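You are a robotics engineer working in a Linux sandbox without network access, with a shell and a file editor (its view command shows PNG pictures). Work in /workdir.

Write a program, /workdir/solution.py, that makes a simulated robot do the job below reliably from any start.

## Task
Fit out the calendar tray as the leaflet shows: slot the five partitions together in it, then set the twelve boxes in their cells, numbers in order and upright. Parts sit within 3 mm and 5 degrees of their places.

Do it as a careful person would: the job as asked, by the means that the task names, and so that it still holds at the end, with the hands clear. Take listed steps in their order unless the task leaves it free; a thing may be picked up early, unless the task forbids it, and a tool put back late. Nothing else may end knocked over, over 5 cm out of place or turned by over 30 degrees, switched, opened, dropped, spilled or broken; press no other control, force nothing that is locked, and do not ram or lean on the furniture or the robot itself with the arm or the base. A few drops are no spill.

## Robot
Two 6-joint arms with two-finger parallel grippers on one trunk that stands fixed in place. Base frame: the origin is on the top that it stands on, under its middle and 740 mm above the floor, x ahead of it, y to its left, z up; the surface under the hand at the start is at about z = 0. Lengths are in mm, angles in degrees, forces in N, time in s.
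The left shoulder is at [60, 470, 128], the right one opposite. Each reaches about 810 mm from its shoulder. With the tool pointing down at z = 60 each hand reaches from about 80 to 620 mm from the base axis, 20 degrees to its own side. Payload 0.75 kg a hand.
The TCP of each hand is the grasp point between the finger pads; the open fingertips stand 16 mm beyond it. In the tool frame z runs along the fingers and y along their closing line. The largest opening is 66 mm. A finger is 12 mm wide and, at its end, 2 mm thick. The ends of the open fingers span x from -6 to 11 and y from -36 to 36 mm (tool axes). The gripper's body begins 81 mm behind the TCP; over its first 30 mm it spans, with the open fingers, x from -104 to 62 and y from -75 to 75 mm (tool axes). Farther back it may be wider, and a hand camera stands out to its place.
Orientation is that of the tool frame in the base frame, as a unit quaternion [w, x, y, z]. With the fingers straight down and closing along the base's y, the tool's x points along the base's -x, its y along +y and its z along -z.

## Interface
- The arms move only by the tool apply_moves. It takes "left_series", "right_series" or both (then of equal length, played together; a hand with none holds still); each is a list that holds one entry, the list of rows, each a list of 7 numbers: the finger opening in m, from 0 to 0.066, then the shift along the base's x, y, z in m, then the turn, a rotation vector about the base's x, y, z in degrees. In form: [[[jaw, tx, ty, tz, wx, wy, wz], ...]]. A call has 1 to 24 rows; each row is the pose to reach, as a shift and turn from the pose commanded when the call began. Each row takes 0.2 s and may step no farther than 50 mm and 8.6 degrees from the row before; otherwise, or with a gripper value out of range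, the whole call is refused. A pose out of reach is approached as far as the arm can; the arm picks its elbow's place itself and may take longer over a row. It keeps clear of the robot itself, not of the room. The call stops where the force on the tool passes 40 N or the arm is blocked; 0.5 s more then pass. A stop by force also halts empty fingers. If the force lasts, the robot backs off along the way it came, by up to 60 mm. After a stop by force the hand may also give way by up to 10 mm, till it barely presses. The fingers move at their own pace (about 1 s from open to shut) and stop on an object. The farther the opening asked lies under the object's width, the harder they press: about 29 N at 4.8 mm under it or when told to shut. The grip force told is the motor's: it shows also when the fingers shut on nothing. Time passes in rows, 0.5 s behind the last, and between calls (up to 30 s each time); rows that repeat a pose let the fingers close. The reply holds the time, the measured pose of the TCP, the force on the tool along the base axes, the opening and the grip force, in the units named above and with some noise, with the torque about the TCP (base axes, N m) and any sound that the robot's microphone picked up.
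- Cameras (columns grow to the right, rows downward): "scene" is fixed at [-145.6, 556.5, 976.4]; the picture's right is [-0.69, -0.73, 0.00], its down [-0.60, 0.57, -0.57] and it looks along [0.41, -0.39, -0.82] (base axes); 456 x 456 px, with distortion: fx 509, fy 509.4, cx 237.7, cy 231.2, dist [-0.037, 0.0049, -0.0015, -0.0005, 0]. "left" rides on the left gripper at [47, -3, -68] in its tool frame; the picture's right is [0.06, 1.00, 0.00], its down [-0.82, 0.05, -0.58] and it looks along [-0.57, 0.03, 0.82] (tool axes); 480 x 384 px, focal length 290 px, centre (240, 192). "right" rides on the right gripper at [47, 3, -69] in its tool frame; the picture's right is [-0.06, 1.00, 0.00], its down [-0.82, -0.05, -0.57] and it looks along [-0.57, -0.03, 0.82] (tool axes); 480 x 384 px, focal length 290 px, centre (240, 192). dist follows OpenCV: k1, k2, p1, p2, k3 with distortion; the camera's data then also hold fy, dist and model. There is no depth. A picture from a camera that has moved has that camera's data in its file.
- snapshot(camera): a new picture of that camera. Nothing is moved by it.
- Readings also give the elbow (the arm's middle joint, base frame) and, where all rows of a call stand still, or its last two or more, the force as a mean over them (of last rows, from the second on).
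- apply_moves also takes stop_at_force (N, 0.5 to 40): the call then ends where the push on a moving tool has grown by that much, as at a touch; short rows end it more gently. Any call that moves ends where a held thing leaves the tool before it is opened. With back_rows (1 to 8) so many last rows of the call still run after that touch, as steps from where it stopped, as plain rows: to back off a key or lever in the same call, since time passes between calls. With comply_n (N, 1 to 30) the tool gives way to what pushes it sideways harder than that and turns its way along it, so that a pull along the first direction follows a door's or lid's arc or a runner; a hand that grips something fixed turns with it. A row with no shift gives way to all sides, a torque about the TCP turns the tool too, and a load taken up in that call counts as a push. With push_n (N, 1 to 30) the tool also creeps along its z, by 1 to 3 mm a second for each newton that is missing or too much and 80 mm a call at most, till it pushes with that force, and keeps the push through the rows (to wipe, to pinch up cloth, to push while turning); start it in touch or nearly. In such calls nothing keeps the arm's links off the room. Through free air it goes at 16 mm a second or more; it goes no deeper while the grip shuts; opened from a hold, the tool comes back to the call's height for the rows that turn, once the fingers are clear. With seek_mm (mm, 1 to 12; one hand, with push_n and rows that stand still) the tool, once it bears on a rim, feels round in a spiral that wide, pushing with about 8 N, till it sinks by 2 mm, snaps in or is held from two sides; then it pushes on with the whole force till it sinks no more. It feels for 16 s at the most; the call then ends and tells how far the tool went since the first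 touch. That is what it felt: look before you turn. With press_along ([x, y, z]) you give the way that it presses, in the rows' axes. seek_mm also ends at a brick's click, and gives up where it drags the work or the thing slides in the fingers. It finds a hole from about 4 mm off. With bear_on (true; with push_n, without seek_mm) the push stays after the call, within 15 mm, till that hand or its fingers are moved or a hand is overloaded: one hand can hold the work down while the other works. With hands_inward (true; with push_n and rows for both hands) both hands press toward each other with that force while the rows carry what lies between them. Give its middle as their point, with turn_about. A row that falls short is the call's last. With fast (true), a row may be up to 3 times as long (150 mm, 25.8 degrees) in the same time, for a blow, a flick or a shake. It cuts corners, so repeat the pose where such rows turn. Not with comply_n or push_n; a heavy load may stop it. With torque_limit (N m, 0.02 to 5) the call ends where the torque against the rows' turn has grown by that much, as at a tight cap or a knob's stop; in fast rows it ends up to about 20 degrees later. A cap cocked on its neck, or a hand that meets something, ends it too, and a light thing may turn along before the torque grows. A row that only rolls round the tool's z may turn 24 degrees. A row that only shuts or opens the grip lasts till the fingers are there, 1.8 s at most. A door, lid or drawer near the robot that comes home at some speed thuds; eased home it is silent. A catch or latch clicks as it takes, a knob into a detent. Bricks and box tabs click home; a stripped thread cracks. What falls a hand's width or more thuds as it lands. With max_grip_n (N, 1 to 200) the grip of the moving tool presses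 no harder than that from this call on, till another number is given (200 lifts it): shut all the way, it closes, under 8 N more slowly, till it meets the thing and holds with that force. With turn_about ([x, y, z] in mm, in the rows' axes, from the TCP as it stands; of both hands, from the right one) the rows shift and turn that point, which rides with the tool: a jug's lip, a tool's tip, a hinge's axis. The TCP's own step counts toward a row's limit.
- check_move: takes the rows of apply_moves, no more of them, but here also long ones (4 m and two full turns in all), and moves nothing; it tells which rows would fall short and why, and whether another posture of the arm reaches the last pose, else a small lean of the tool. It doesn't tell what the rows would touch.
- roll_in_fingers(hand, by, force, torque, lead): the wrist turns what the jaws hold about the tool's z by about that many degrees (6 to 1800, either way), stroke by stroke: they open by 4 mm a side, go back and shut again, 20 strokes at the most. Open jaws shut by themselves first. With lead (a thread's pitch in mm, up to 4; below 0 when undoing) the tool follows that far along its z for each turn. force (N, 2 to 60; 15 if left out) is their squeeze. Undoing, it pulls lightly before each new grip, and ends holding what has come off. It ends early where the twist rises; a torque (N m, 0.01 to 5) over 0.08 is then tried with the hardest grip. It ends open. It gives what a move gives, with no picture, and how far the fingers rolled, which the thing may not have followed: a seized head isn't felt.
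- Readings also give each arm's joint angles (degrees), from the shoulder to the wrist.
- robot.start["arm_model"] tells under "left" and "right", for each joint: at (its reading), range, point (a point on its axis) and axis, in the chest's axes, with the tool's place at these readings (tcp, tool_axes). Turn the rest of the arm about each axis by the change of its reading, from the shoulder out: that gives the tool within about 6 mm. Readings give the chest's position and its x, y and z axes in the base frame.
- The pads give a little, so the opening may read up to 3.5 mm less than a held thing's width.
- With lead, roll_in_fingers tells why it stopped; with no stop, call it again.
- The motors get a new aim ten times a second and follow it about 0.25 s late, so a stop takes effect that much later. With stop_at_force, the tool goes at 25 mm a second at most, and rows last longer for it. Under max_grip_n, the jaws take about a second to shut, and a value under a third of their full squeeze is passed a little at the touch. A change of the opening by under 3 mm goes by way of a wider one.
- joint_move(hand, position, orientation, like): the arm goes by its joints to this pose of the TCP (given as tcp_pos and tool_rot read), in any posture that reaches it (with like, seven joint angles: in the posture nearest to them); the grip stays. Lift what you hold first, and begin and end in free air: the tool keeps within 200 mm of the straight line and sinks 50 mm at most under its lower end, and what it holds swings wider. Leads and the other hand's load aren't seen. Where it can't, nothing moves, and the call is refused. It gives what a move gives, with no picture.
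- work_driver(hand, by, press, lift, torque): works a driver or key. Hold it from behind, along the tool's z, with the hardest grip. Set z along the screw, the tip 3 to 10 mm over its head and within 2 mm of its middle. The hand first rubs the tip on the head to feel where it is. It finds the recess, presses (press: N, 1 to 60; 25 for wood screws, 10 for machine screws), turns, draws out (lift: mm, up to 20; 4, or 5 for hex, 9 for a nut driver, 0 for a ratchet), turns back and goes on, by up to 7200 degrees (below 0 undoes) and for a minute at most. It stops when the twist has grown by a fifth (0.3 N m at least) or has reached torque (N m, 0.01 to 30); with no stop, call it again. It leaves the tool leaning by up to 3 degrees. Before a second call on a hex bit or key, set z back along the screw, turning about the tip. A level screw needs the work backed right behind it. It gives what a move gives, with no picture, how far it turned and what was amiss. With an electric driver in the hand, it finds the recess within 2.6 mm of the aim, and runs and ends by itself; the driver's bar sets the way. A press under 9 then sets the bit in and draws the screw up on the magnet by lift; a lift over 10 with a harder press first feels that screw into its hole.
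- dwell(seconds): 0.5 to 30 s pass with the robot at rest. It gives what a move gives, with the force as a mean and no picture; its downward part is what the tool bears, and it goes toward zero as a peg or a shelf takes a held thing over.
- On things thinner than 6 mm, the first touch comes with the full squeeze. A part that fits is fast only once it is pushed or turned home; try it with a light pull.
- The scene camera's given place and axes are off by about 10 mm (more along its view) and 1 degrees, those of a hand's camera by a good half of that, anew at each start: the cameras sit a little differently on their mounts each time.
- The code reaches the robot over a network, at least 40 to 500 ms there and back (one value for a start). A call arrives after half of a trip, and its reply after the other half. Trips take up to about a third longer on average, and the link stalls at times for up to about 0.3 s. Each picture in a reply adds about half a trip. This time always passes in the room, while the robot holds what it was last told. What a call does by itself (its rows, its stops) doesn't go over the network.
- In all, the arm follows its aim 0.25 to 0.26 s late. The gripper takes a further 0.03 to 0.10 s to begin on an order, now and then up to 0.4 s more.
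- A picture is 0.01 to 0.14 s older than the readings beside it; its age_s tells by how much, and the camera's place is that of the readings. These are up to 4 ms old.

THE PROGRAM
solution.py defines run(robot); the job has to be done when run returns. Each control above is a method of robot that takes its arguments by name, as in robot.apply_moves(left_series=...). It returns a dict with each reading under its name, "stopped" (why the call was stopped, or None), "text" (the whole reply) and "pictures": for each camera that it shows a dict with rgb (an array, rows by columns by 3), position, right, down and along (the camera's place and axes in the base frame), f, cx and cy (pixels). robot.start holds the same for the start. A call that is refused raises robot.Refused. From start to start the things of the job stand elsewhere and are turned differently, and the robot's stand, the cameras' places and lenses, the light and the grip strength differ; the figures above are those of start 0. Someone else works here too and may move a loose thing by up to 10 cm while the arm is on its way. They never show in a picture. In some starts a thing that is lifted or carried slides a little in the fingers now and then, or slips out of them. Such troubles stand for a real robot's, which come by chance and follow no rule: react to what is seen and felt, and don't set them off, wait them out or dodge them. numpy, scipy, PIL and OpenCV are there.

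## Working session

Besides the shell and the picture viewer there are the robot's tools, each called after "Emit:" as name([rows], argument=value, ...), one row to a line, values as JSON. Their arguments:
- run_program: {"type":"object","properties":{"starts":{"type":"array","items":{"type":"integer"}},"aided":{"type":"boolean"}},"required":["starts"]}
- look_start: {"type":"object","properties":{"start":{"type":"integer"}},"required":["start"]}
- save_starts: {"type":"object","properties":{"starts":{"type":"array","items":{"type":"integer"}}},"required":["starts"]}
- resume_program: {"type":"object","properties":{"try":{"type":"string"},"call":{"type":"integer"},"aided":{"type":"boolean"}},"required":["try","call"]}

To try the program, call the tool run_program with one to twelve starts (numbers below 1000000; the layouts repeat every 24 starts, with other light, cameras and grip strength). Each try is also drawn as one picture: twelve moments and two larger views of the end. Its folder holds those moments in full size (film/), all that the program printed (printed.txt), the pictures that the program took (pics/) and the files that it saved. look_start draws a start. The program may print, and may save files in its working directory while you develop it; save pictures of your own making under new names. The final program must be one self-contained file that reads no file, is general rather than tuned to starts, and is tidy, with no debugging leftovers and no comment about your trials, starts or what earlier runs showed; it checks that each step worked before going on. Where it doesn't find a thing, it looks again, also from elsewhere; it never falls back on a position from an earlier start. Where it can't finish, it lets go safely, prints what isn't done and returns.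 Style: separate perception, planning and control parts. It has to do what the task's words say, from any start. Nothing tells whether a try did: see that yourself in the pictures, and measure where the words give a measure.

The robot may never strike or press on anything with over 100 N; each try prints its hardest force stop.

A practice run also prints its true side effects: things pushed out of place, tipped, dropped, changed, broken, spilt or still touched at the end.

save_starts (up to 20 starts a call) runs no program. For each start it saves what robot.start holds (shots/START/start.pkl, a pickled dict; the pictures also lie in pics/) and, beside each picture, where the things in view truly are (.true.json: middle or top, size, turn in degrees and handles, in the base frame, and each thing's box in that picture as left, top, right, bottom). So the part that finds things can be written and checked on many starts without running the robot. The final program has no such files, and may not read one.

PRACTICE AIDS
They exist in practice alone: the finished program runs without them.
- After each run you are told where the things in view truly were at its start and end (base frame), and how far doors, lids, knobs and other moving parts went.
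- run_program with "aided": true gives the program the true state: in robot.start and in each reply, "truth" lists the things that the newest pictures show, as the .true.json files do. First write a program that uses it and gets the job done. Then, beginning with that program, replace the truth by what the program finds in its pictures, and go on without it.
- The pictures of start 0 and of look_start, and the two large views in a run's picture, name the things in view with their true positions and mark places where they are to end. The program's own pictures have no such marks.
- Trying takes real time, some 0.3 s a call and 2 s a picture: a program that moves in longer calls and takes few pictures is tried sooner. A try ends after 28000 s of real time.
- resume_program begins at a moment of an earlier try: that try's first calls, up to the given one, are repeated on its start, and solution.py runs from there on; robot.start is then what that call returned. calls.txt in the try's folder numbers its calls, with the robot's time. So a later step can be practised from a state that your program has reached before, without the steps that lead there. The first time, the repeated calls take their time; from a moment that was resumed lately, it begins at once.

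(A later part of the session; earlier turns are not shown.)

Emit:
run_program(starts=[6000,6001,6002,6003,6004,6005,6006,6007,6008,6009,6010,6011], aided=false)

```text
start 6000: the program ran to its end; ended at 1472 s after 744 calls; force stops 0; side effects: none; picture: runs/041_start6000/film.png
truly, at the start (base frame, mm): long partition middle [440.0, 395.0, 21.0], turned -102.0 degrees; long partition middle [475.0, 388.0, 21.0], turned -102.0 degrees; short partition middle [402.0, -223.0, 21.0], turned -87.0 degrees; short partition middle [437.0, -220.0, 21.0], turned -87.0 degrees; short partition middle [473.0, -218.0, 21.0], turned -87.0 degrees; number one box middle [474.0, -67.0, 26.0], turned 38.0 degrees; number two box middle [245.0, 292.0, 26.0], turned 142.0 degrees; number three box middle [511.0, -353.0, 26.0], turned 52.0 degrees; number four box middle [226.0, -267.0, 26.0], turned 1.0 degrees; number five box middle [161.0, 117.0, 26.0], turned 85.0 degrees; number six box middle [302.0, -155.0, 26.0], turned -115.0 degrees; number seven box middle [461.0, 219.0, 26.0], turned 120.0 degrees; number eight box middle [485.0, 26.0, 26.0], turned 174.0 degrees; number nine box middle [131.0, -87.0, 26.0], turned -97.0 degrees; number ten box middle [232.0, 442.0, 26.0], turned -118.0 degrees; number eleven box middle [370.0, -355.0, 26.0], turned 74.0 degrees
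truly, at the end (base frame, mm): long partition middle [348.0, 70.0, 26.0], turned 90.0 degrees; long partition middle [301.0, 70.0, 26.0], turned 90.0 degrees; short partition middle [324.0, 129.0, 26.0], turned -180.0 degrees; short partition middle [324.0, 70.0, 26.0], turned -180.0 degrees; short partition middle [324.0, 11.0, 26.0], turned -180.0 degrees; number one box middle [373.0, 154.0, 36.0], turned -90.0 degrees; number two box middle [374.0, 100.0, 36.0], turned -90.0 degrees; number three box middle [375.0, 41.0, 36.0], turned -90.0 degrees; number four box middle [375.0, -13.0, 36.0], turned -90.0 degrees; number five box middle [324.0, 154.0, 36.0], turned -90.0 degrees; number six box middle [325.0, 100.0, 36.0], turned -90.0 degrees; number seven box middle [324.0, 41.0, 36.0], turned -90.0 degrees; number eight box middle [325.0, -13.0, 36.0], turned -90.0 degrees; number nine box middle [274.0, 154.0, 36.0], turned -90.0 degrees; number ten box middle [275.0, 99.0, 36.0], turned -90.0 degrees; number eleven box middle [274.0, 41.0, 36.0], turned -90.0 degrees
box 6: it isn't where it was
The tray is fitted out.

start 6001: the program ran to its end; ended at 1481 s after 635 calls; force stops 0; side effects: none; picture: runs/041_start6001/film.png
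truly, at the start (base frame, mm): long partition middle [372.0, 277.0, 21.0], turned -95.0 degrees; long partition middle [407.0, 274.0, 21.0], turned -95.0 degrees; short partition middle [401.0, -309.0, 21.0], turned -102.0 degrees; short partition middle [436.0, -317.0, 21.0], turned -102.0 degrees; short partition middle [472.0, -324.0, 21.0], turned -102.0 degrees; number one box middle [290.0, -364.0, 26.0], turned -82.0 degrees; number two box middle [99.0, 35.0, 26.0], turned -128.0 degrees; number three box middle [165.0, -345.0, 26.0], turned -122.0 degrees; number four box middle [307.0, -219.0, 26.0], turned -74.0 degrees; number five box middle [111.0, -52.0, 26.0], turned 57.0 degrees; number six box middle [174.0, -214.0, 26.0], turned 80.0 degrees; number seven box middle [158.0, 216.0, 26.0], turned -47.0 degrees; number eight box middle [204.0, 302.0, 26.0], turned 75.0 degrees; number nine box middle [454.0, -461.0, 26.0], turned -109.0 degrees; number ten box middle [297.0, 448.0, 26.0], turned 6.0 degrees; number eleven box middle [283.0, -446.0, 26.0], turned 110.0 degrees
truly, at the end (base frame, mm): long partition middle [347.0, -30.0, 26.0], turned 90.0 degrees; long partition middle [301.0, -30.0, 26.0], turned 90.0 degrees; short partition middle [324.0, -29.0, 26.0], turned -180.0 degrees; short partition middle [324.0, 29.0, 26.0], turned 180.0 degrees; short partition middle [324.0, -88.0, 26.0], turned -180.0 degrees; number one box middle [375.0, 54.0, 36.0], turned -90.0 degrees; number two box middle [375.0, -1.0, 36.0], turned -90.0 degrees; number three box middle [373.0, -59.0, 36.0], turned -90.0 degrees; number four box middle [375.0, -113.0, 36.0], turned -90.0 degrees; number five box middle [324.0, 54.0, 36.0], turned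 -91.0 degrees; number six box middle [324.0, 0.0, 36.0], turned -90.0 degrees; number seven box middle [323.0, -59.0, 36.0], turned -90.0 degrees; number eight box middle [324.0, -113.0, 36.0], turned -90.0 degrees; number nine box middle [274.0, 54.0, 36.0], turned -90.0 degrees; number ten box middle [274.0, -1.0, 36.0], turned -90.0 degrees; number eleven box middle [274.0, -59.0, 36.0], turned -90.0 degrees
box 5: it isn't where it was
The tray is fitted out.

start 6002: the program ran to its end; ended at 1212 s after 600 calls; force stops 0; side effects: none; picture: runs/041_start6002/film.png
truly, at the start (base frame, mm): long partition middle [353.0, 231.0, 21.0], turned -62.0 degrees; long partition middle [385.0, 248.0, 21.0], turned -62.0 degrees; short partition middle [364.0, -303.0, 21.0], turned -85.0 degrees; short partition middle [399.0, -301.0, 21.0], turned -85.0 degrees; short partition middle [435.0, -298.0, 21.0], turned -85.0 degrees; number one box middle [97.0, -86.0, 26.0], turned -90.0 degrees; number two box middle [187.0, 146.0, 26.0], turned 155.0 degrees; number three box middle [114.0, -234.0, 26.0], turned -147.0 degrees; number four box middle [522.0, -344.0, 26.0], turned 2.0 degrees; number five box middle [522.0, 243.0, 26.0], turned 6.0 degrees; number six box middle [384.0, -445.0, 26.0], turned -74.0 degrees; number seven box middle [334.0, 448.0, 26.0], turned 115.0 degrees; number eight box middle [133.0, 51.0, 26.0], turned -126.0 degrees; number nine box middle [475.0, -166.0, 26.0], turned 49.0 degrees; number ten box middle [206.0, 396.0, 26.0], turned 179.0 degrees; number eleven box middle [198.0, -224.0, 26.0], turned -104.0 degrees
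truly, at the end (base frame, mm): long partition middle [348.0, -31.0, 26.0], turned 90.0 degrees; long partition middle [300.0, -31.0, 26.0], turned 90.0 degrees; short partition middle [324.0, -89.0, 26.0], turned -180.0 degrees; short partition middle [324.0, -30.0, 26.0], turned -180.0 degrees; short partition middle [324.0, 28.0, 26.0], turned 180.0 degrees; number one box middle [374.0, 52.0, 36.0], turned -90.0 degrees; number two box middle [374.0, -1.0, 36.0], turned -90.0 degrees; number three box middle [374.0, -60.0, 36.0], turned -89.0 degrees; number four box middle [375.0, -115.0, 36.0], turned -90.0 degrees; number five box middle [325.0, 52.0, 36.0], turned -90.0 degrees; number six box middle [323.0, -2.0, 36.0], turned -90.0 degrees; number seven box middle [323.0, -60.0, 36.0], turned -90.0 degrees; number eight box middle [324.0, -115.0, 36.0], turned -90.0 degrees; number nine box middle [274.0, 52.0, 36.0], turned -90.0 degrees; number ten box middle [273.0, -1.0, 36.0], turned -90.0 degrees; number eleven box middle [274.0, -59.0, 36.0], turned -90.0 degrees
The tray is fitted out.

start 6003: the program ran to its end; ended at 1651 s after 742 calls; force stops 0; side effects: none; picture: runs/041_start6003/film.png
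truly, at the start (base frame, mm): long partition middle [441.0, 343.0, 21.0], turned -92.0 degrees; long partition middle [477.0, 342.0, 21.0], turned -92.0 degrees; short partition middle [414.0, -216.0, 21.0], turned -77.0 degrees; short partition middle [449.0, -208.0, 21.0], turned -77.0 degrees; short partition middle [484.0, -201.0, 21.0], turned -77.0 degrees; number one box middle [171.0, -229.0, 26.0], turned 44.0 degrees; number two box middle [196.0, 235.0, 26.0], turned -81.0 degrees; number three box middle [125.0, -346.0, 26.0], turned 91.0 degrees; number four box middle [133.0, 6.0, 26.0], turned -178.0 degrees; number five box middle [304.0, 284.0, 26.0], turned 75.0 degrees; number six box middle [304.0, -200.0, 26.0], turned 84.0 degrees; number seven box middle [197.0, 548.0, 26.0], turned -46.0 degrees; number eight box middle [220.0, 381.0, 26.0], turned -20.0 degrees; number nine box middle [447.0, -46.0, 26.0], turned -178.0 degrees; number ten box middle [364.0, 497.0, 26.0], turned -82.0 degrees; number eleven box middle [289.0, -347.0, 26.0], turned 96.0 degrees
truly, at the end (base frame, mm): long partition middle [302.0, 69.0, 26.0], turned 90.0 degrees; long partition middle [348.0, 69.0, 26.0], turned 90.0 degrees; short partition middle [325.0, 128.0, 26.0], turned 180.0 degrees; short partition middle [325.0, 69.0, 26.0], turned 180.0 degrees; short partition middle [325.0, 10.0, 26.0], turned 180.0 degrees; number one box middle [375.0, 152.0, 36.0], turned -90.0 degrees; number two box middle [375.0, 98.0, 36.0], turned -90.0 degrees; number three box middle [375.0, 39.0, 36.0], turned -90.0 degrees; number four box middle [375.0, -14.0, 36.0], turned -90.0 degrees; number five box middle [324.0, 152.0, 36.0], turned -90.0 degrees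; number six box middle [325.0, 99.0, 36.0], turned -90.0 degrees; number seven box middle [325.0, 39.0, 36.0], turned -90.0 degrees; number eight box middle [325.0, -14.0, 36.0], turned -90.0 degrees; number nine box middle [274.0, 152.0, 36.0], turned -90.0 degrees; number ten box middle [276.0, 98.0, 36.0], turned -90.0 degrees; number eleven box middle [276.0, 39.0, 36.0], turned -90.0 degrees
box 1: it isn't where it was
The tray is fitted out.

start 6004: the program ran to its end; ended at 1424 s after 675 calls; force stops 0; side effects: none; picture: runs/041_start6004/film.png
truly, at the start (base frame, mm): long partition middle [411.0, 349.0, 21.0], turned -105.0 degrees; long partition middle [446.0, 339.0, 21.0], turned -105.0 degrees; short partition middle [447.0, -281.0, 21.0], turned -98.0 degrees; short partition middle [482.0, -287.0, 21.0], turned -98.0 degrees; short partition middle [518.0, -292.0, 21.0], turned -98.0 degrees; number one box middle [57.0, -327.0, 26.0], turned -39.0 degrees; number two box middle [278.0, 232.0, 26.0], turned 176.0 degrees; number three box middle [239.0, -246.0, 26.0], turned -102.0 degrees; number four box middle [259.0, -163.0, 26.0], turned 171.0 degrees; number five box middle [122.0, 53.0, 26.0], turned 140.0 degrees; number six box middle [300.0, -482.0, 26.0], turned 7.0 degrees; number seven box middle [339.0, 524.0, 26.0], turned -4.0 degrees; number eight box middle [181.0, -29.0, 26.0], turned -64.0 degrees; number nine box middle [107.0, -137.0, 26.0], turned 9.0 degrees; number ten box middle [212.0, 311.0, 26.0], turned -97.0 degrees; number eleven box middle [428.0, -415.0, 26.0], turned 81.0 degrees
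truly, at the end (base frame, mm): long partition middle [349.0, 20.0, 26.0], turned 90.0 degrees; long partition middle [302.0, 20.0, 26.0], turned 90.0 degrees; short partition middle [326.0, 79.0, 26.0], turned 180.0 degrees; short partition middle [326.0, 20.0, 26.0], turned -180.0 degrees; short partition middle [325.0, -38.0, 26.0], turned 180.0 degrees; number one box middle [376.0, 104.0, 36.0], turned -90.0 degrees; number two box middle [375.0, 50.0, 36.0], turned -90.0 degrees; number three box middle [375.0, -9.0, 36.0], turned -90.0 degrees; number four box middle [375.0, -63.0, 36.0], turned -90.0 degrees; number five box middle [326.0, 104.0, 36.0], turned -90.0 degrees; number six box middle [325.0, 50.0, 36.0], turned -90.0 degrees; number seven box middle [326.0, -9.0, 36.0], turned -90.0 degrees; number eight box middle [325.0, -63.0, 36.0], turned -90.0 degrees; number nine box middle [275.0, 104.0, 36.0], turned -90.0 degrees; number ten box middle [277.0, 50.0, 36.0], turned -90.0 degrees; number eleven box middle [275.0, -9.0, 36.0], turned -90.0 degrees
box 2: it isn't where it was
The tray is fitted out.

start 6005: the program ran to its end; ended at 1488 s after 687 calls; force stops 0; side effects: none; picture: runs/041_start6005/film.png
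truly, at the start (base frame, mm): long partition middle [448.0, 406.0, 21.0], turned -78.0 degrees; long partition middle [483.0, 413.0, 21.0], turned -78.0 degrees; short partition middle [421.0, -214.0, 21.0], turned -97.0 degrees; short partition middle [457.0, -219.0, 21.0], turned -97.0 degrees; short partition middle [492.0, -223.0, 21.0], turned -97.0 degrees; number one box middle [261.0, -116.0, 26.0], turned 89.0 degrees; number two box middle [84.0, 286.0, 26.0], turned -88.0 degrees; number three box middle [52.0, -302.0, 26.0], turned 74.0 degrees; number four box middle [613.0, -195.0, 26.0], turned 102.0 degrees; number five box middle [462.0, 252.0, 26.0], turned 105.0 degrees; number six box middle [344.0, -397.0, 26.0], turned 115.0 degrees; number seven box middle [96.0, 189.0, 26.0], turned 178.0 degrees; number eight box middle [481.0, 51.0, 26.0], turned 39.0 degrees; number nine box middle [127.0, 51.0, 26.0], turned -48.0 degrees; number ten box middle [330.0, 417.0, 26.0], turned -73.0 degrees; number eleven box middle [302.0, -208.0, 26.0], turned 27.0 degrees
truly, at the end (base frame, mm): long partition middle [301.0, 69.0, 26.0], turned 90.0 degrees; long partition middle [347.0, 69.0, 26.0], turned 90.0 degrees; short partition middle [324.0, 129.0, 26.0], turned -180.0 degrees; short partition middle [324.0, 70.0, 26.0], turned 180.0 degrees; short partition middle [324.0, 10.0, 26.0], turned -180.0 degrees; number one box middle [373.0, 153.0, 36.0], turned -90.0 degrees; number two box middle [374.0, 99.0, 36.0], turned -90.0 degrees; number three box middle [374.0, 40.0, 36.0], turned -90.0 degrees; number four box middle [375.0, -13.0, 36.0], turned -90.0 degrees; number five box middle [324.0, 152.0, 36.0], turned -90.0 degrees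; number six box middle [324.0, 99.0, 36.0], turned -90.0 degrees; number seven box middle [323.0, 40.0, 36.0], turned -90.0 degrees; number eight box middle [323.0, -14.0, 36.0], turned -90.0 degrees; number nine box middle [275.0, 153.0, 36.0], turned -90.0 degrees; number ten box middle [273.0, 100.0, 36.0], turned -90.0 degrees; number eleven box middle [274.0, 41.0, 36.0], turned -90.0 degrees
The tray is fitted out.

start 6006: the program ran to its end; ended at 1366 s after 656 calls; force stops 0; side effects: none; picture: runs/041_start6006/film.png
truly, at the start (base frame, mm): long partition middle [451.0, 282.0, 21.0], turned -89.0 degrees; long partition middle [487.0, 283.0, 21.0], turned -89.0 degrees; short partition middle [344.0, -293.0, 21.0], turned -82.0 degrees; short partition middle [379.0, -288.0, 21.0], turned -82.0 degrees; short partition middle [415.0, -284.0, 21.0], turned -82.0 degrees; number one box middle [253.0, -298.0, 26.0], turned -99.0 degrees; number two box middle [236.0, 285.0, 26.0], turned 169.0 degrees; number three box middle [480.0, -79.0, 26.0], turned 34.0 degrees; number four box middle [141.0, -284.0, 26.0], turned -101.0 degrees; number five box middle [313.0, 272.0, 26.0], turned -47.0 degrees; number six box middle [350.0, -420.0, 26.0], turned -147.0 degrees; number seven box middle [293.0, 421.0, 26.0], turned 114.0 degrees; number eight box middle [275.0, 166.0, 26.0], turned -80.0 degrees; number nine box middle [233.0, -474.0, 26.0], turned 179.0 degrees; number ten box middle [144.0, 32.0, 26.0], turned -176.0 degrees; number eleven box middle [127.0, -112.0, 26.0], turned 31.0 degrees
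truly, at the end (base frame, mm): long partition middle [301.0, -30.0, 26.0], turned 90.0 degrees; long partition middle [348.0, -30.0, 26.0], turned 90.0 degrees; short partition middle [324.0, -30.0, 26.0], turned -180.0 degrees; short partition middle [325.0, -90.0, 26.0], turned -180.0 degrees; short partition middle [324.0, 29.0, 26.0], turned -180.0 degrees; number one box middle [374.0, 53.0, 36.0], turned -90.0 degrees; number two box middle [374.0, 0.0, 36.0], turned -90.0 degrees; number three box middle [375.0, -60.0, 36.0], turned -90.0 degrees; number four box middle [374.0, -113.0, 36.0], turned -90.0 degrees; number five box middle [325.0, 53.0, 36.0], turned -90.0 degrees; number six box middle [324.0, -1.0, 36.0], turned -90.0 degrees; number seven box middle [324.0, -60.0, 36.0], turned -90.0 degrees; number eight box middle [324.0, -113.0, 36.0], turned -90.0 degrees; number nine box middle [274.0, 53.0, 36.0], turned -90.0 degrees; number ten box middle [274.0, 0.0, 36.0], turned -90.0 degrees; number eleven box middle [275.0, -59.0, 36.0], turned -90.0 degrees
box 5: it isn't where it was
The tray is fitted out.

start 6007: the program ran to its end; ended at 1431 s after 691 calls; force stops 0; side effects: none; picture: runs/041_start6007/film.png
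truly, at the start (base frame, mm): long partition middle [447.0, 310.0, 21.0], turned -90.0 degrees; long partition middle [483.0, 310.0, 21.0], turned -90.0 degrees; short partition middle [413.0, -269.0, 21.0], turned -90.0 degrees; short partition middle [449.0, -269.0, 21.0], turned -90.0 degrees; short partition middle [485.0, -269.0, 21.0], turned -90.0 degrees; number one box middle [254.0, -230.0, 26.0], turned -3.0 degrees; number two box middle [270.0, 506.0, 26.0], turned 87.0 degrees; number three box middle [130.0, -233.0, 26.0], turned 17.0 degrees; number four box middle [148.0, 5.0, 26.0], turned 142.0 degrees; number five box middle [354.0, 241.0, 26.0], turned 77.0 degrees; number six box middle [407.0, -406.0, 26.0], turned 67.0 degrees; number seven box middle [170.0, 122.0, 26.0], turned 42.0 degrees; number eight box middle [475.0, 20.0, 26.0], turned 105.0 degrees; number nine box middle [329.0, -220.0, 26.0], turned -78.0 degrees; number ten box middle [372.0, 471.0, 26.0], turned -20.0 degrees; number eleven box middle [245.0, -341.0, 26.0], turned -48.0 degrees
truly, at the end (base frame, mm): long partition middle [301.0, 21.0, 26.0], turned 90.0 degrees; long partition middle [348.0, 21.0, 26.0], turned 90.0 degrees; short partition middle [324.0, 80.0, 26.0], turned -180.0 degrees; short partition middle [324.0, 20.0, 26.0], turned -180.0 degrees; short partition middle [324.0, -38.0, 26.0], turned -180.0 degrees; number one box middle [374.0, 105.0, 36.0], turned -90.0 degrees; number two box middle [374.0, 51.0, 36.0], turned -90.0 degrees; number three box middle [375.0, -9.0, 36.0], turned -90.0 degrees; number four box middle [375.0, -63.0, 36.0], turned -90.0 degrees; number five box middle [325.0, 104.0, 36.0], turned -90.0 degrees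; number six box middle [325.0, 51.0, 36.0], turned -90.0 degrees; number seven box middle [324.0, -9.0, 36.0], turned -90.0 degrees; number eight box middle [325.0, -63.0, 36.0], turned -90.0 degrees; number nine box middle [276.0, 105.0, 36.0], turned -90.0 degrees; number ten box middle [276.0, 49.0, 36.0], turned -90.0 degrees; number eleven box middle [276.0, -9.0, 36.0], turned -90.0 degrees
box 1: it isn't where it was
The tray is fitted out.

start 6008: the program ran to its end; ended at 1261 s after 619 calls; force stops 0; side effects: none; picture: runs/041_start6008/film.png
truly, at the start (base frame, mm): long partition middle [478.0, 289.0, 21.0], turned -93.0 degrees; long partition middle [514.0, 287.0, 21.0], turned -93.0 degrees; short partition middle [420.0, -283.0, 21.0], turned -94.0 degrees; short partition middle [456.0, -285.0, 21.0], turned -94.0 degrees; short partition middle [491.0, -288.0, 21.0], turned -94.0 degrees; number one box middle [469.0, -67.0, 26.0], turned -19.0 degrees; number two box middle [210.0, 282.0, 26.0], turned -35.0 degrees; number three box middle [281.0, -458.0, 26.0], turned 16.0 degrees; number four box middle [323.0, -292.0, 26.0], turned 50.0 degrees; number five box middle [157.0, -2.0, 26.0], turned -1.0 degrees; number six box middle [406.0, -471.0, 26.0], turned -107.0 degrees; number seven box middle [89.0, 105.0, 26.0], turned -19.0 degrees; number eight box middle [470.0, 51.0, 26.0], turned 86.0 degrees; number nine box middle [186.0, -205.0, 26.0], turned -106.0 degrees; number ten box middle [385.0, 436.0, 26.0], turned -33.0 degrees; number eleven box middle [630.0, -287.0, 26.0], turned -167.0 degrees
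truly, at the end (base frame, mm): long partition middle [301.0, -30.0, 26.0], turned 90.0 degrees; long partition middle [348.0, -30.0, 26.0], turned 90.0 degrees; short partition middle [325.0, 29.0, 26.0], turned 180.0 degrees; short partition middle [324.0, -30.0, 26.0], turned 180.0 degrees; short partition middle [324.0, -88.0, 26.0], turned 180.0 degrees; number one box middle [374.0, 53.0, 36.0], turned -90.0 degrees; number two box middle [374.0, 0.0, 36.0], turned -90.0 degrees; number three box middle [375.0, -60.0, 36.0], turned -90.0 degrees; number four box middle [373.0, -114.0, 36.0], turned -90.0 degrees; number five box middle [324.0, 54.0, 36.0], turned -90.0 degrees; number six box middle [324.0, -1.0, 36.0], turned -91.0 degrees; number seven box middle [324.0, -60.0, 36.0], turned -90.0 degrees; number eight box middle [324.0, -113.0, 36.0], turned -90.0 degrees; number nine box middle [275.0, 53.0, 36.0], turned -90.0 degrees; number ten box middle [275.0, 0.0, 36.0], turned -90.0 degrees; number eleven box middle [276.0, -59.0, 36.0], turned -90.0 degrees
The tray is fitted out.

start 6009: the program ran to its end; ended at 1338 s after 666 calls; force stops 0; side effects: none; picture: runs/041_start6009/film.png
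truly, at the start (base frame, mm): long partition middle [438.0, 384.0, 21.0], turned -84.0 degrees; long partition middle [474.0, 388.0, 21.0], turned -84.0 degrees; short partition middle [372.0, -236.0, 21.0], turned -110.0 degrees; short partition middle [406.0, -248.0, 21.0], turned -110.0 degrees; short partition middle [440.0, -261.0, 21.0], turned -110.0 degrees; number one box middle [483.0, 22.0, 26.0], turned 105.0 degrees; number two box middle [314.0, 346.0, 26.0], turned -177.0 degrees; number three box middle [515.0, -374.0, 26.0], turned -176.0 degrees; number four box middle [162.0, -121.0, 26.0], turned 115.0 degrees; number five box middle [192.0, 562.0, 26.0], turned 83.0 degrees; number six box middle [160.0, -317.0, 26.0], turned 24.0 degrees; number seven box middle [251.0, 479.0, 26.0], turned -104.0 degrees; number eight box middle [179.0, 215.0, 26.0], turned -159.0 degrees; number nine box middle [431.0, -416.0, 26.0], turned 51.0 degrees; number ten box middle [361.0, 247.0, 26.0], turned -63.0 degrees; number eleven box middle [237.0, -442.0, 26.0], turned 103.0 degrees
truly, at the end (base frame, mm): long partition middle [348.0, 69.0, 26.0], turned 90.0 degrees; long partition middle [301.0, 69.0, 26.0], turned 90.0 degrees; short partition middle [324.0, 128.0, 26.0], turned -180.0 degrees; short partition middle [325.0, 69.0, 26.0], turned -180.0 degrees; short partition middle [325.0, 10.0, 26.0], turned -180.0 degrees; number one box middle [374.0, 153.0, 36.0], turned -90.0 degrees; number two box middle [375.0, 99.0, 36.0], turned -90.0 degrees; number three box middle [375.0, 40.0, 36.0], turned -90.0 degrees; number four box middle [376.0, -14.0, 36.0], turned -90.0 degrees; number five box middle [325.0, 153.0, 36.0], turned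 -90.0 degrees; number six box middle [324.0, 98.0, 36.0], turned -90.0 degrees; number seven box middle [326.0, 40.0, 36.0], turned -90.0 degrees; number eight box middle [325.0, -15.0, 36.0], turned -90.0 degrees; number nine box middle [274.0, 154.0, 36.0], turned -90.0 degrees; number ten box middle [275.0, 98.0, 36.0], turned -90.0 degrees; number eleven box middle [274.0, 39.0, 36.0], turned -90.0 degrees
The tray is fitted out.

start 6010: the program ran to its end; ended at 1264 s after 620 calls; force stops 0; side effects: none; picture: runs/041_start6010/film.png
truly, at the start (base frame, mm): long partition middle [458.0, 244.0, 21.0], turned -102.0 degrees; long partition middle [493.0, 237.0, 21.0], turned -102.0 degrees; short partition middle [427.0, -367.0, 21.0], turned -89.0 degrees; short partition middle [463.0, -366.0, 21.0], turned -89.0 degrees; short partition middle [499.0, -366.0, 21.0], turned -89.0 degrees; number one box middle [136.0, -211.0, 26.0], turned 28.0 degrees; number two box middle [231.0, 152.0, 26.0], turned 61.0 degrees; number three box middle [176.0, -375.0, 26.0], turned 162.0 degrees; number four box middle [202.0, -511.0, 26.0], turned -118.0 degrees; number five box middle [341.0, 152.0, 26.0], turned -155.0 degrees; number six box middle [287.0, -582.0, 26.0], turned -135.0 degrees; number seven box middle [351.0, 344.0, 26.0], turned -17.0 degrees; number eight box middle [163.0, -38.0, 26.0], turned -10.0 degrees; number nine box middle [445.0, -504.0, 26.0], turned 100.0 degrees; number ten box middle [259.0, 309.0, 26.0], turned 91.0 degrees; number eleven box middle [487.0, -586.0, 26.0], turned 68.0 degrees
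truly, at the end (base frame, mm): long partition middle [301.0, -81.0, 26.0], turned 90.0 degrees; long partition middle [348.0, -81.0, 26.0], turned 90.0 degrees; short partition middle [324.0, -80.0, 26.0], turned -180.0 degrees; short partition middle [324.0, -21.0, 26.0], turned -180.0 degrees; short partition middle [325.0, -139.0, 26.0], turned -180.0 degrees; number one box middle [375.0, 3.0, 36.0], turned -90.0 degrees; number two box middle [375.0, -51.0, 36.0], turned -90.0 degrees; number three box middle [375.0, -110.0, 36.0], turned -90.0 degrees; number four box middle [375.0, -163.0, 36.0], turned -90.0 degrees; number five box middle [323.0, 3.0, 36.0], turned -90.0 degrees; number six box middle [324.0, -52.0, 36.0], turned -90.0 degrees; number seven box middle [324.0, -111.0, 36.0], turned -90.0 degrees; number eight box middle [325.0, -163.0, 36.0], turned -90.0 degrees; number nine box middle [274.0, 3.0, 36.0], turned -90.0 degrees; number ten box middle [274.0, -51.0, 36.0], turned -89.0 degrees; number eleven box middle [274.0, -110.0, 36.0], turned -90.0 degrees
The tray is fitted out.

start 6011: the program ran to its end; ended at 1578 s after 694 calls; force stops 0; side effects: none; picture: runs/041_start6011/film.png
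truly, at the start (base frame, mm): long partition middle [466.0, 241.0, 21.0], turned -90.0 degrees; long partition middle [502.0, 241.0, 21.0], turned -90.0 degrees; short partition middle [358.0, -346.0, 21.0], turned -64.0 degrees; short partition middle [391.0, -330.0, 21.0], turned -64.0 degrees; short partition middle [423.0, -314.0, 21.0], turned -64.0 degrees; number one box middle [211.0, -415.0, 26.0], turned -52.0 degrees; number two box middle [228.0, 414.0, 26.0], turned -47.0 degrees; number three box middle [487.0, -510.0, 26.0], turned -89.0 degrees; number four box middle [463.0, -159.0, 26.0], turned -174.0 degrees; number five box middle [334.0, 138.0, 26.0], turned 85.0 degrees; number six box middle [172.0, -326.0, 26.0], turned 87.0 degrees; number seven box middle [473.0, -27.0, 26.0], turned -157.0 degrees; number eight box middle [351.0, 231.0, 26.0], turned -101.0 degrees; number nine box middle [133.0, -40.0, 26.0], turned -102.0 degrees; number ten box middle [255.0, 234.0, 26.0], turned -32.0 degrees; number eleven box middle [409.0, -511.0, 26.0], turned 88.0 degrees
truly, at the end (base frame, mm): long partition middle [302.0, -81.0, 26.0], turned 90.0 degrees; long partition middle [349.0, -80.0, 26.0], turned 90.0 degrees; short partition middle [325.0, -140.0, 26.0], turned 180.0 degrees; short partition middle [325.0, -80.0, 26.0], turned -180.0 degrees; short partition middle [325.0, -22.0, 26.0], turned -180.0 degrees; number one box middle [375.0, 3.0, 36.0], turned -90.0 degrees; number two box middle [375.0, -51.0, 36.0], turned -90.0 degrees; number three box middle [376.0, -110.0, 36.0], turned -90.0 degrees; number four box middle [376.0, -164.0, 36.0], turned -90.0 degrees; number five box middle [326.0, 3.0, 36.0], turned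 -90.0 degrees; number six box middle [326.0, -51.0, 36.0], turned -89.0 degrees; number seven box middle [326.0, -110.0, 36.0], turned -90.0 degrees; number eight box middle [326.0, -164.0, 36.0], turned -90.0 degrees; number nine box middle [276.0, 2.0, 36.0], turned -90.0 degrees; number ten box middle [276.0, -51.0, 36.0], turned -89.0 degrees; number eleven box middle [275.0, -111.0, 36.0], turned -90.0 degrees
box 1: it isn't where it was
box 1: it won't go in
The tray is fitted out.
```

```bash
cd /workdir && cmp solution.py /tmp/solution_plain3.py && cat dev/ends.py && python dev/ends.py 041 -1 && cp view/ends.png view/ends_041_a.png && python dev/ends.py 041 -2 && cp view/ends.png view/ends_041_b.png; ls runs/041_start6011 runs/041_start6011/film; cat runs/041_start6011/printed.txt
```

```text
import sys,glob,cv2,numpy as np,os,re
ims=[]
for d in sorted(glob.glob(f'/workdir/runs/{sys.argv[1]}_start*')):
    fs=sorted((f for f in glob.glob(d+'/pics/*.png') if re.search(r'\d+_(left|right)\.png',f)),key=lambda f:int(os.path.basename(f).split('_')[0]))
    im=cv2.imread(fs[int(sys.argv[2]) if len(sys.argv)>2 else -2])[::-1,::-1].copy()
    cv2.putText(im,d[-3:],(5,22),0,.8,(0,255,255),2); ims.append(im)
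while len(ims)%4: ims.append(0*ims[0])
cv2.imwrite('/workdir/view/ends.png',np.vstack([np.hstack(ims[i:i+4]) for i in range(0,len(ims),4)]))
runs/041_start6011:
calls.txt
film
film.png
pics
printed.txt
solution.py

runs/041_start6011/film:
00_0s.png
01_59s.png
02_100s.png
03_162s.png
04_256s.png
05_365s.png
06_569s.png
07_746s.png
08_928s.png
09_1148s.png
10_1343s.png
11_1578s.png
box 1: it isn't where it was
box 1: it won't go in
The tray is fitted out.
```

View /workdir/view/ends_041_a.png

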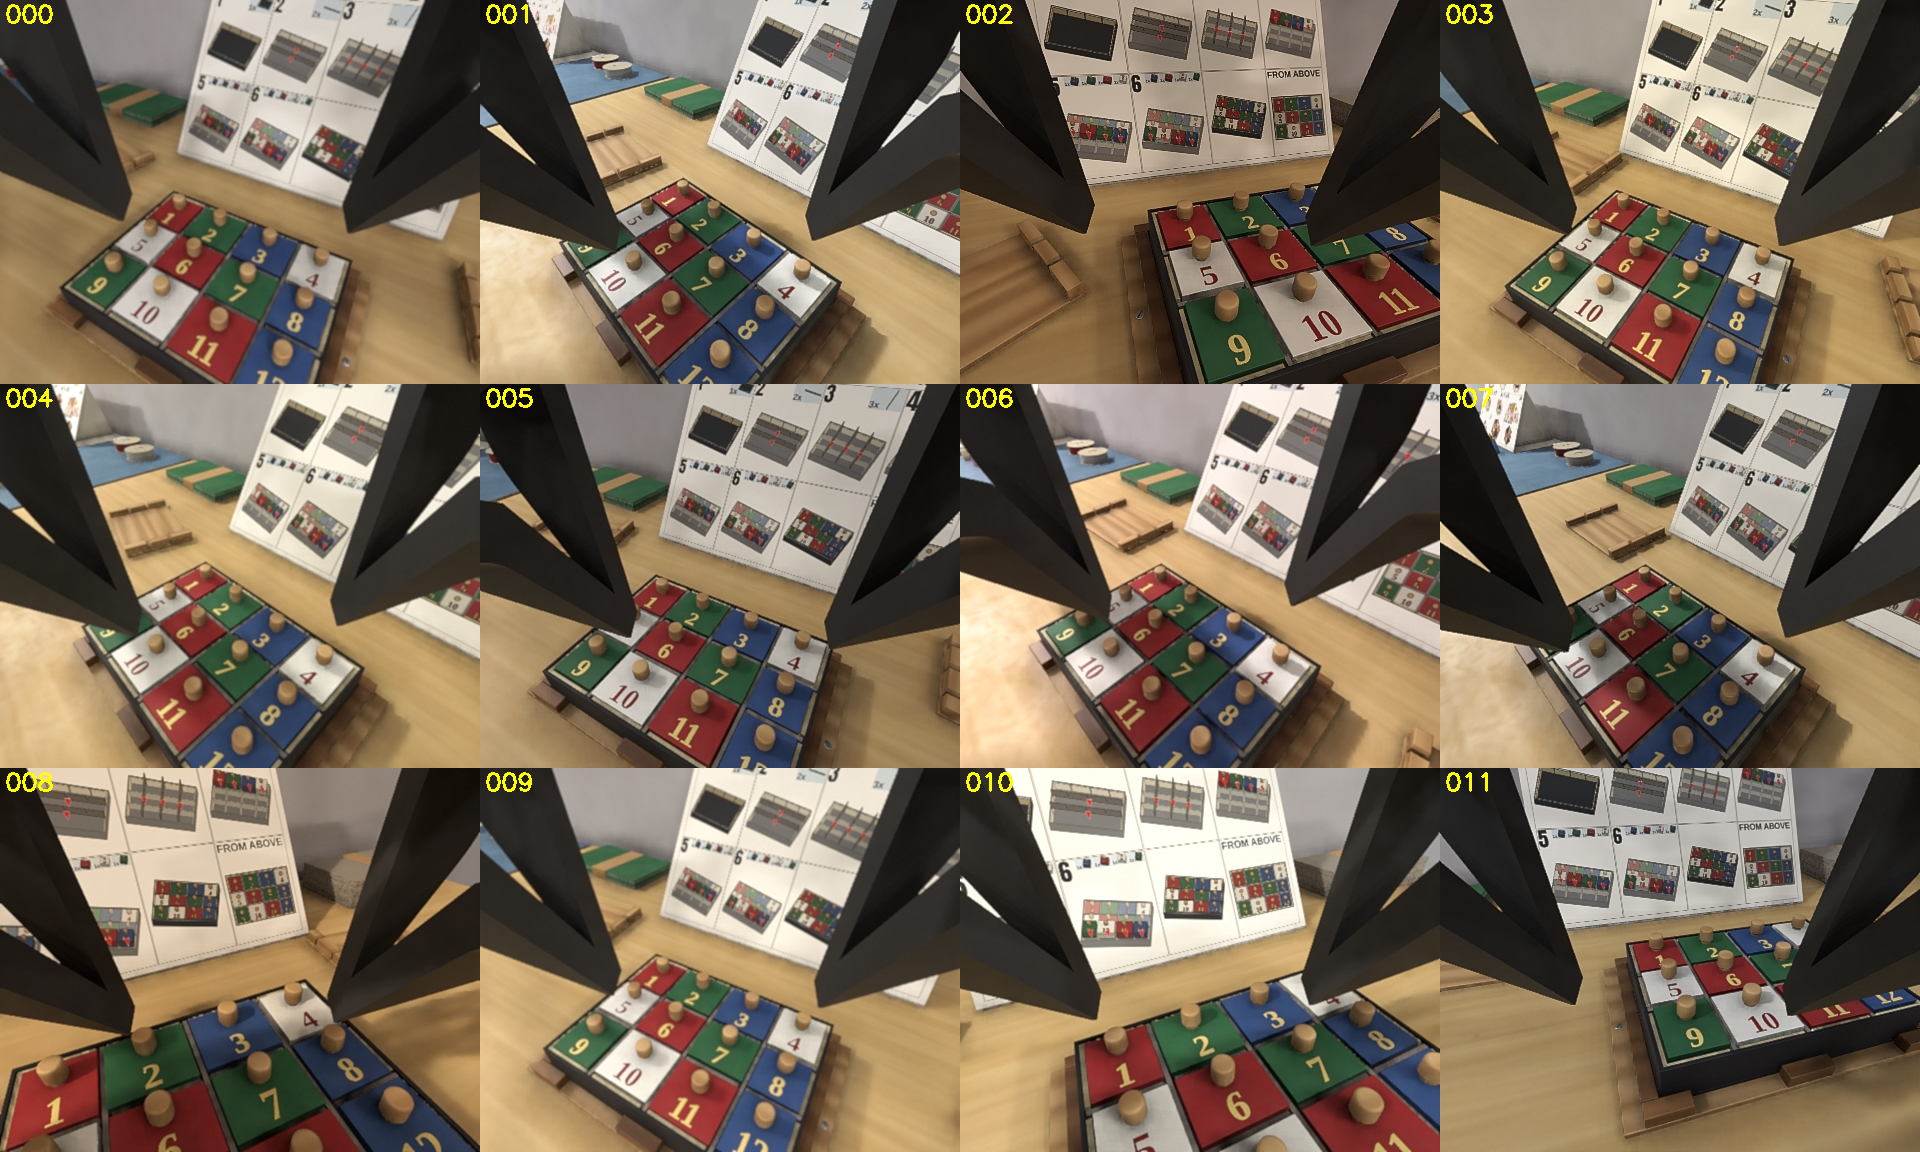

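View /workdir/view/ends_041_b.png

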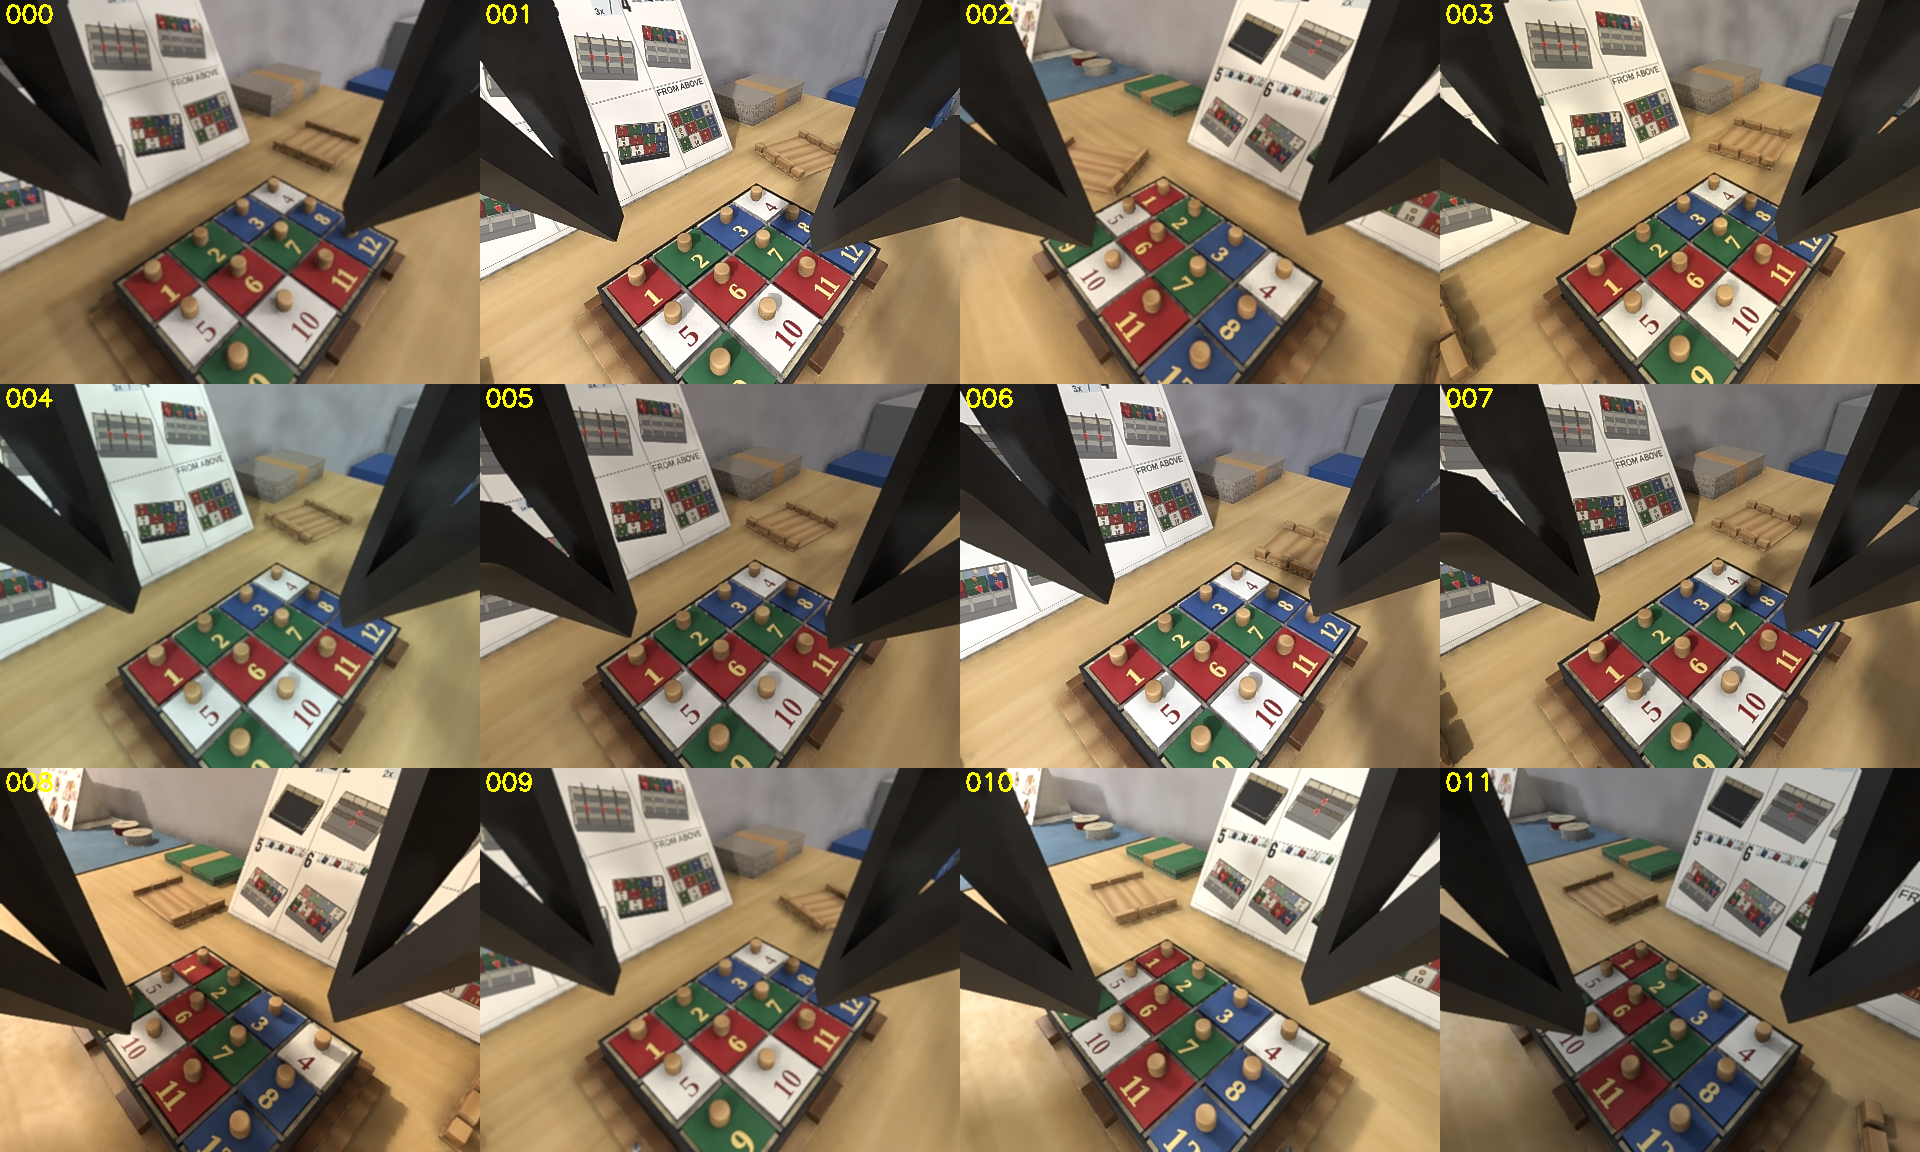

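```bash
cd /workdir && d=runs/041_start6011 && ls $d/pics | grep png | tr '\n' ' ' | cut -c1-3000; echo; head -3 $d/calls.txt | cut -c1-200; awk 'NR>=195 && NR<=330' $d/calls.txt | cut -c1-60 | grep -v apply_moves | tr '\n' ';'; grep -il "thud\|stopped" $d/*.txt
```

```text
000_left.png 000_right.png 000_scene.png 007_left.png 008_right.png 010_left.png 011_right.png 014_left.png 015_right.png 017_left.png 018_right.png 021_left.png 022_right.png 024_left.png 025_right.png 028_left.png 029_right.png 033_left.png 035_left.png 038_left.png 042_left.png 048_right.png 050_right.png 053_right.png 057_right.png 063_left.png 066_left.png 083_left.png 084_right.png 091_left.png 092_right.png 099_left.png 100_right.png 104_left.png 106_left.png 121_left.png 122_right.png 131_left.png 132_right.png 137_left.png 138_right.png 146_left.png 147_right.png 153_left.png 154_right.png 158_right.png 160_right.png 175_right.png 176_left.png 182_right.png 183_left.png 189_right.png 190_left.png 196_right.png 198_right.png 213_right.png 214_left.png 219_right.png 220_left.png 227_right.png 228_left.png 233_right.png 236_right.png 250_right.png 251_left.png 256_right.png 257_left.png 264_right.png 265_left.png 270_right.png 273_right.png 275_right.png 278_right.png 282_right.png 285_right.png 287_right.png 301_right.png 302_left.png 311_right.png 323_right.png 325_right.png 339_right.png 340_left.png 350_right.png 351_left.png 354_left.png 356_left.png 367_left.png 378_right.png 390_right.png 391_left.png 402_right.png 403_left.png 408_right.png 410_right.png 422_right.png 423_left.png 433_right.png 434_left.png 439_right.png 443_right.png 454_right.png 455_left.png 466_right.png 467_left.png 471_left.png 473_left.png 487_left.png 488_right.png 498_left.png 499_right.png 503_right.png 505_right.png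 518_right.png 519_left.png 529_right.png 530_left.png 533_right.png 537_right.png 550_right.png 551_left.png 561_right.png 562_left.png 566_left.png 568_left.png 578_left.png 591_right.png 604_right.png 605_left.png 615_right.png 616_left.png 621_right.png 624_left.png 635_left.png 636_right.png 646_left.png 647_right.png 650_left.png 654_left.png 666_left.png 667_right.png 677_left.png 678_right.png 682_right.png 684_right.png 698_right.png 699_left.png 709_right.png 710_left.png 714_left.png 717_right.png 729_right.png 730_left.png 740_right.png 741_left.png 744_right.png 746_right.png 756_left.png 

1 2.5 s apply_moves
2 5.5 s apply_moves
3 10.5 s apply_moves
195 431.7 s snapshot;197 436.7 s snapshot;210 470.4 s snapshot;211 470.9 s snapshot;216 485.6 s snapshot;217 486.1 s snapshot;223 496.3 s snapshot;224 496.8 s snapshot;229 511.8 s snapshot;231 516.2 s snapshot;233 523.2 s snapshot;236 531.5 s snapshot;239 540.2 s snapshot;242 549.7 s snapshot;244 554.3 s snapshot;257 588.9 s snapshot;258 589.4 s snapshot;266 612.4 s snapshot;277 638.1 s snapshot;279 642.1 s snapshot;292 671.8 s snapshot;293 672.3 s snapshot;303 692.4 s snapshot;304 692.9 s snapshot;307 701.8 s snapshot;309 705.6 s snapshot;319 727.9 s snapshot;329 750.5 s snapshot;
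```

```bash
cd /workdir && python - <<'E'
import cv2,numpy as np
d='runs/041_start6011/pics/'
ims=[]
for n in '270_right 273_right 275_right 285_right 287_right 301_right 302_left 311_right 323_right 325_right 339_right 351_left'.split():
    im=cv2.imread(d+n+'.png')[::-1,::-1].copy(); cv2.putText(im,n,(5,22),0,.8,(0,255,255),2); ims.append(im)
cv2.imwrite('view/t6011.png',np.vstack([np.hstack(ims[i:i+4]) for i in range(0,12,4)]))
E
```

```text
(no output)
```

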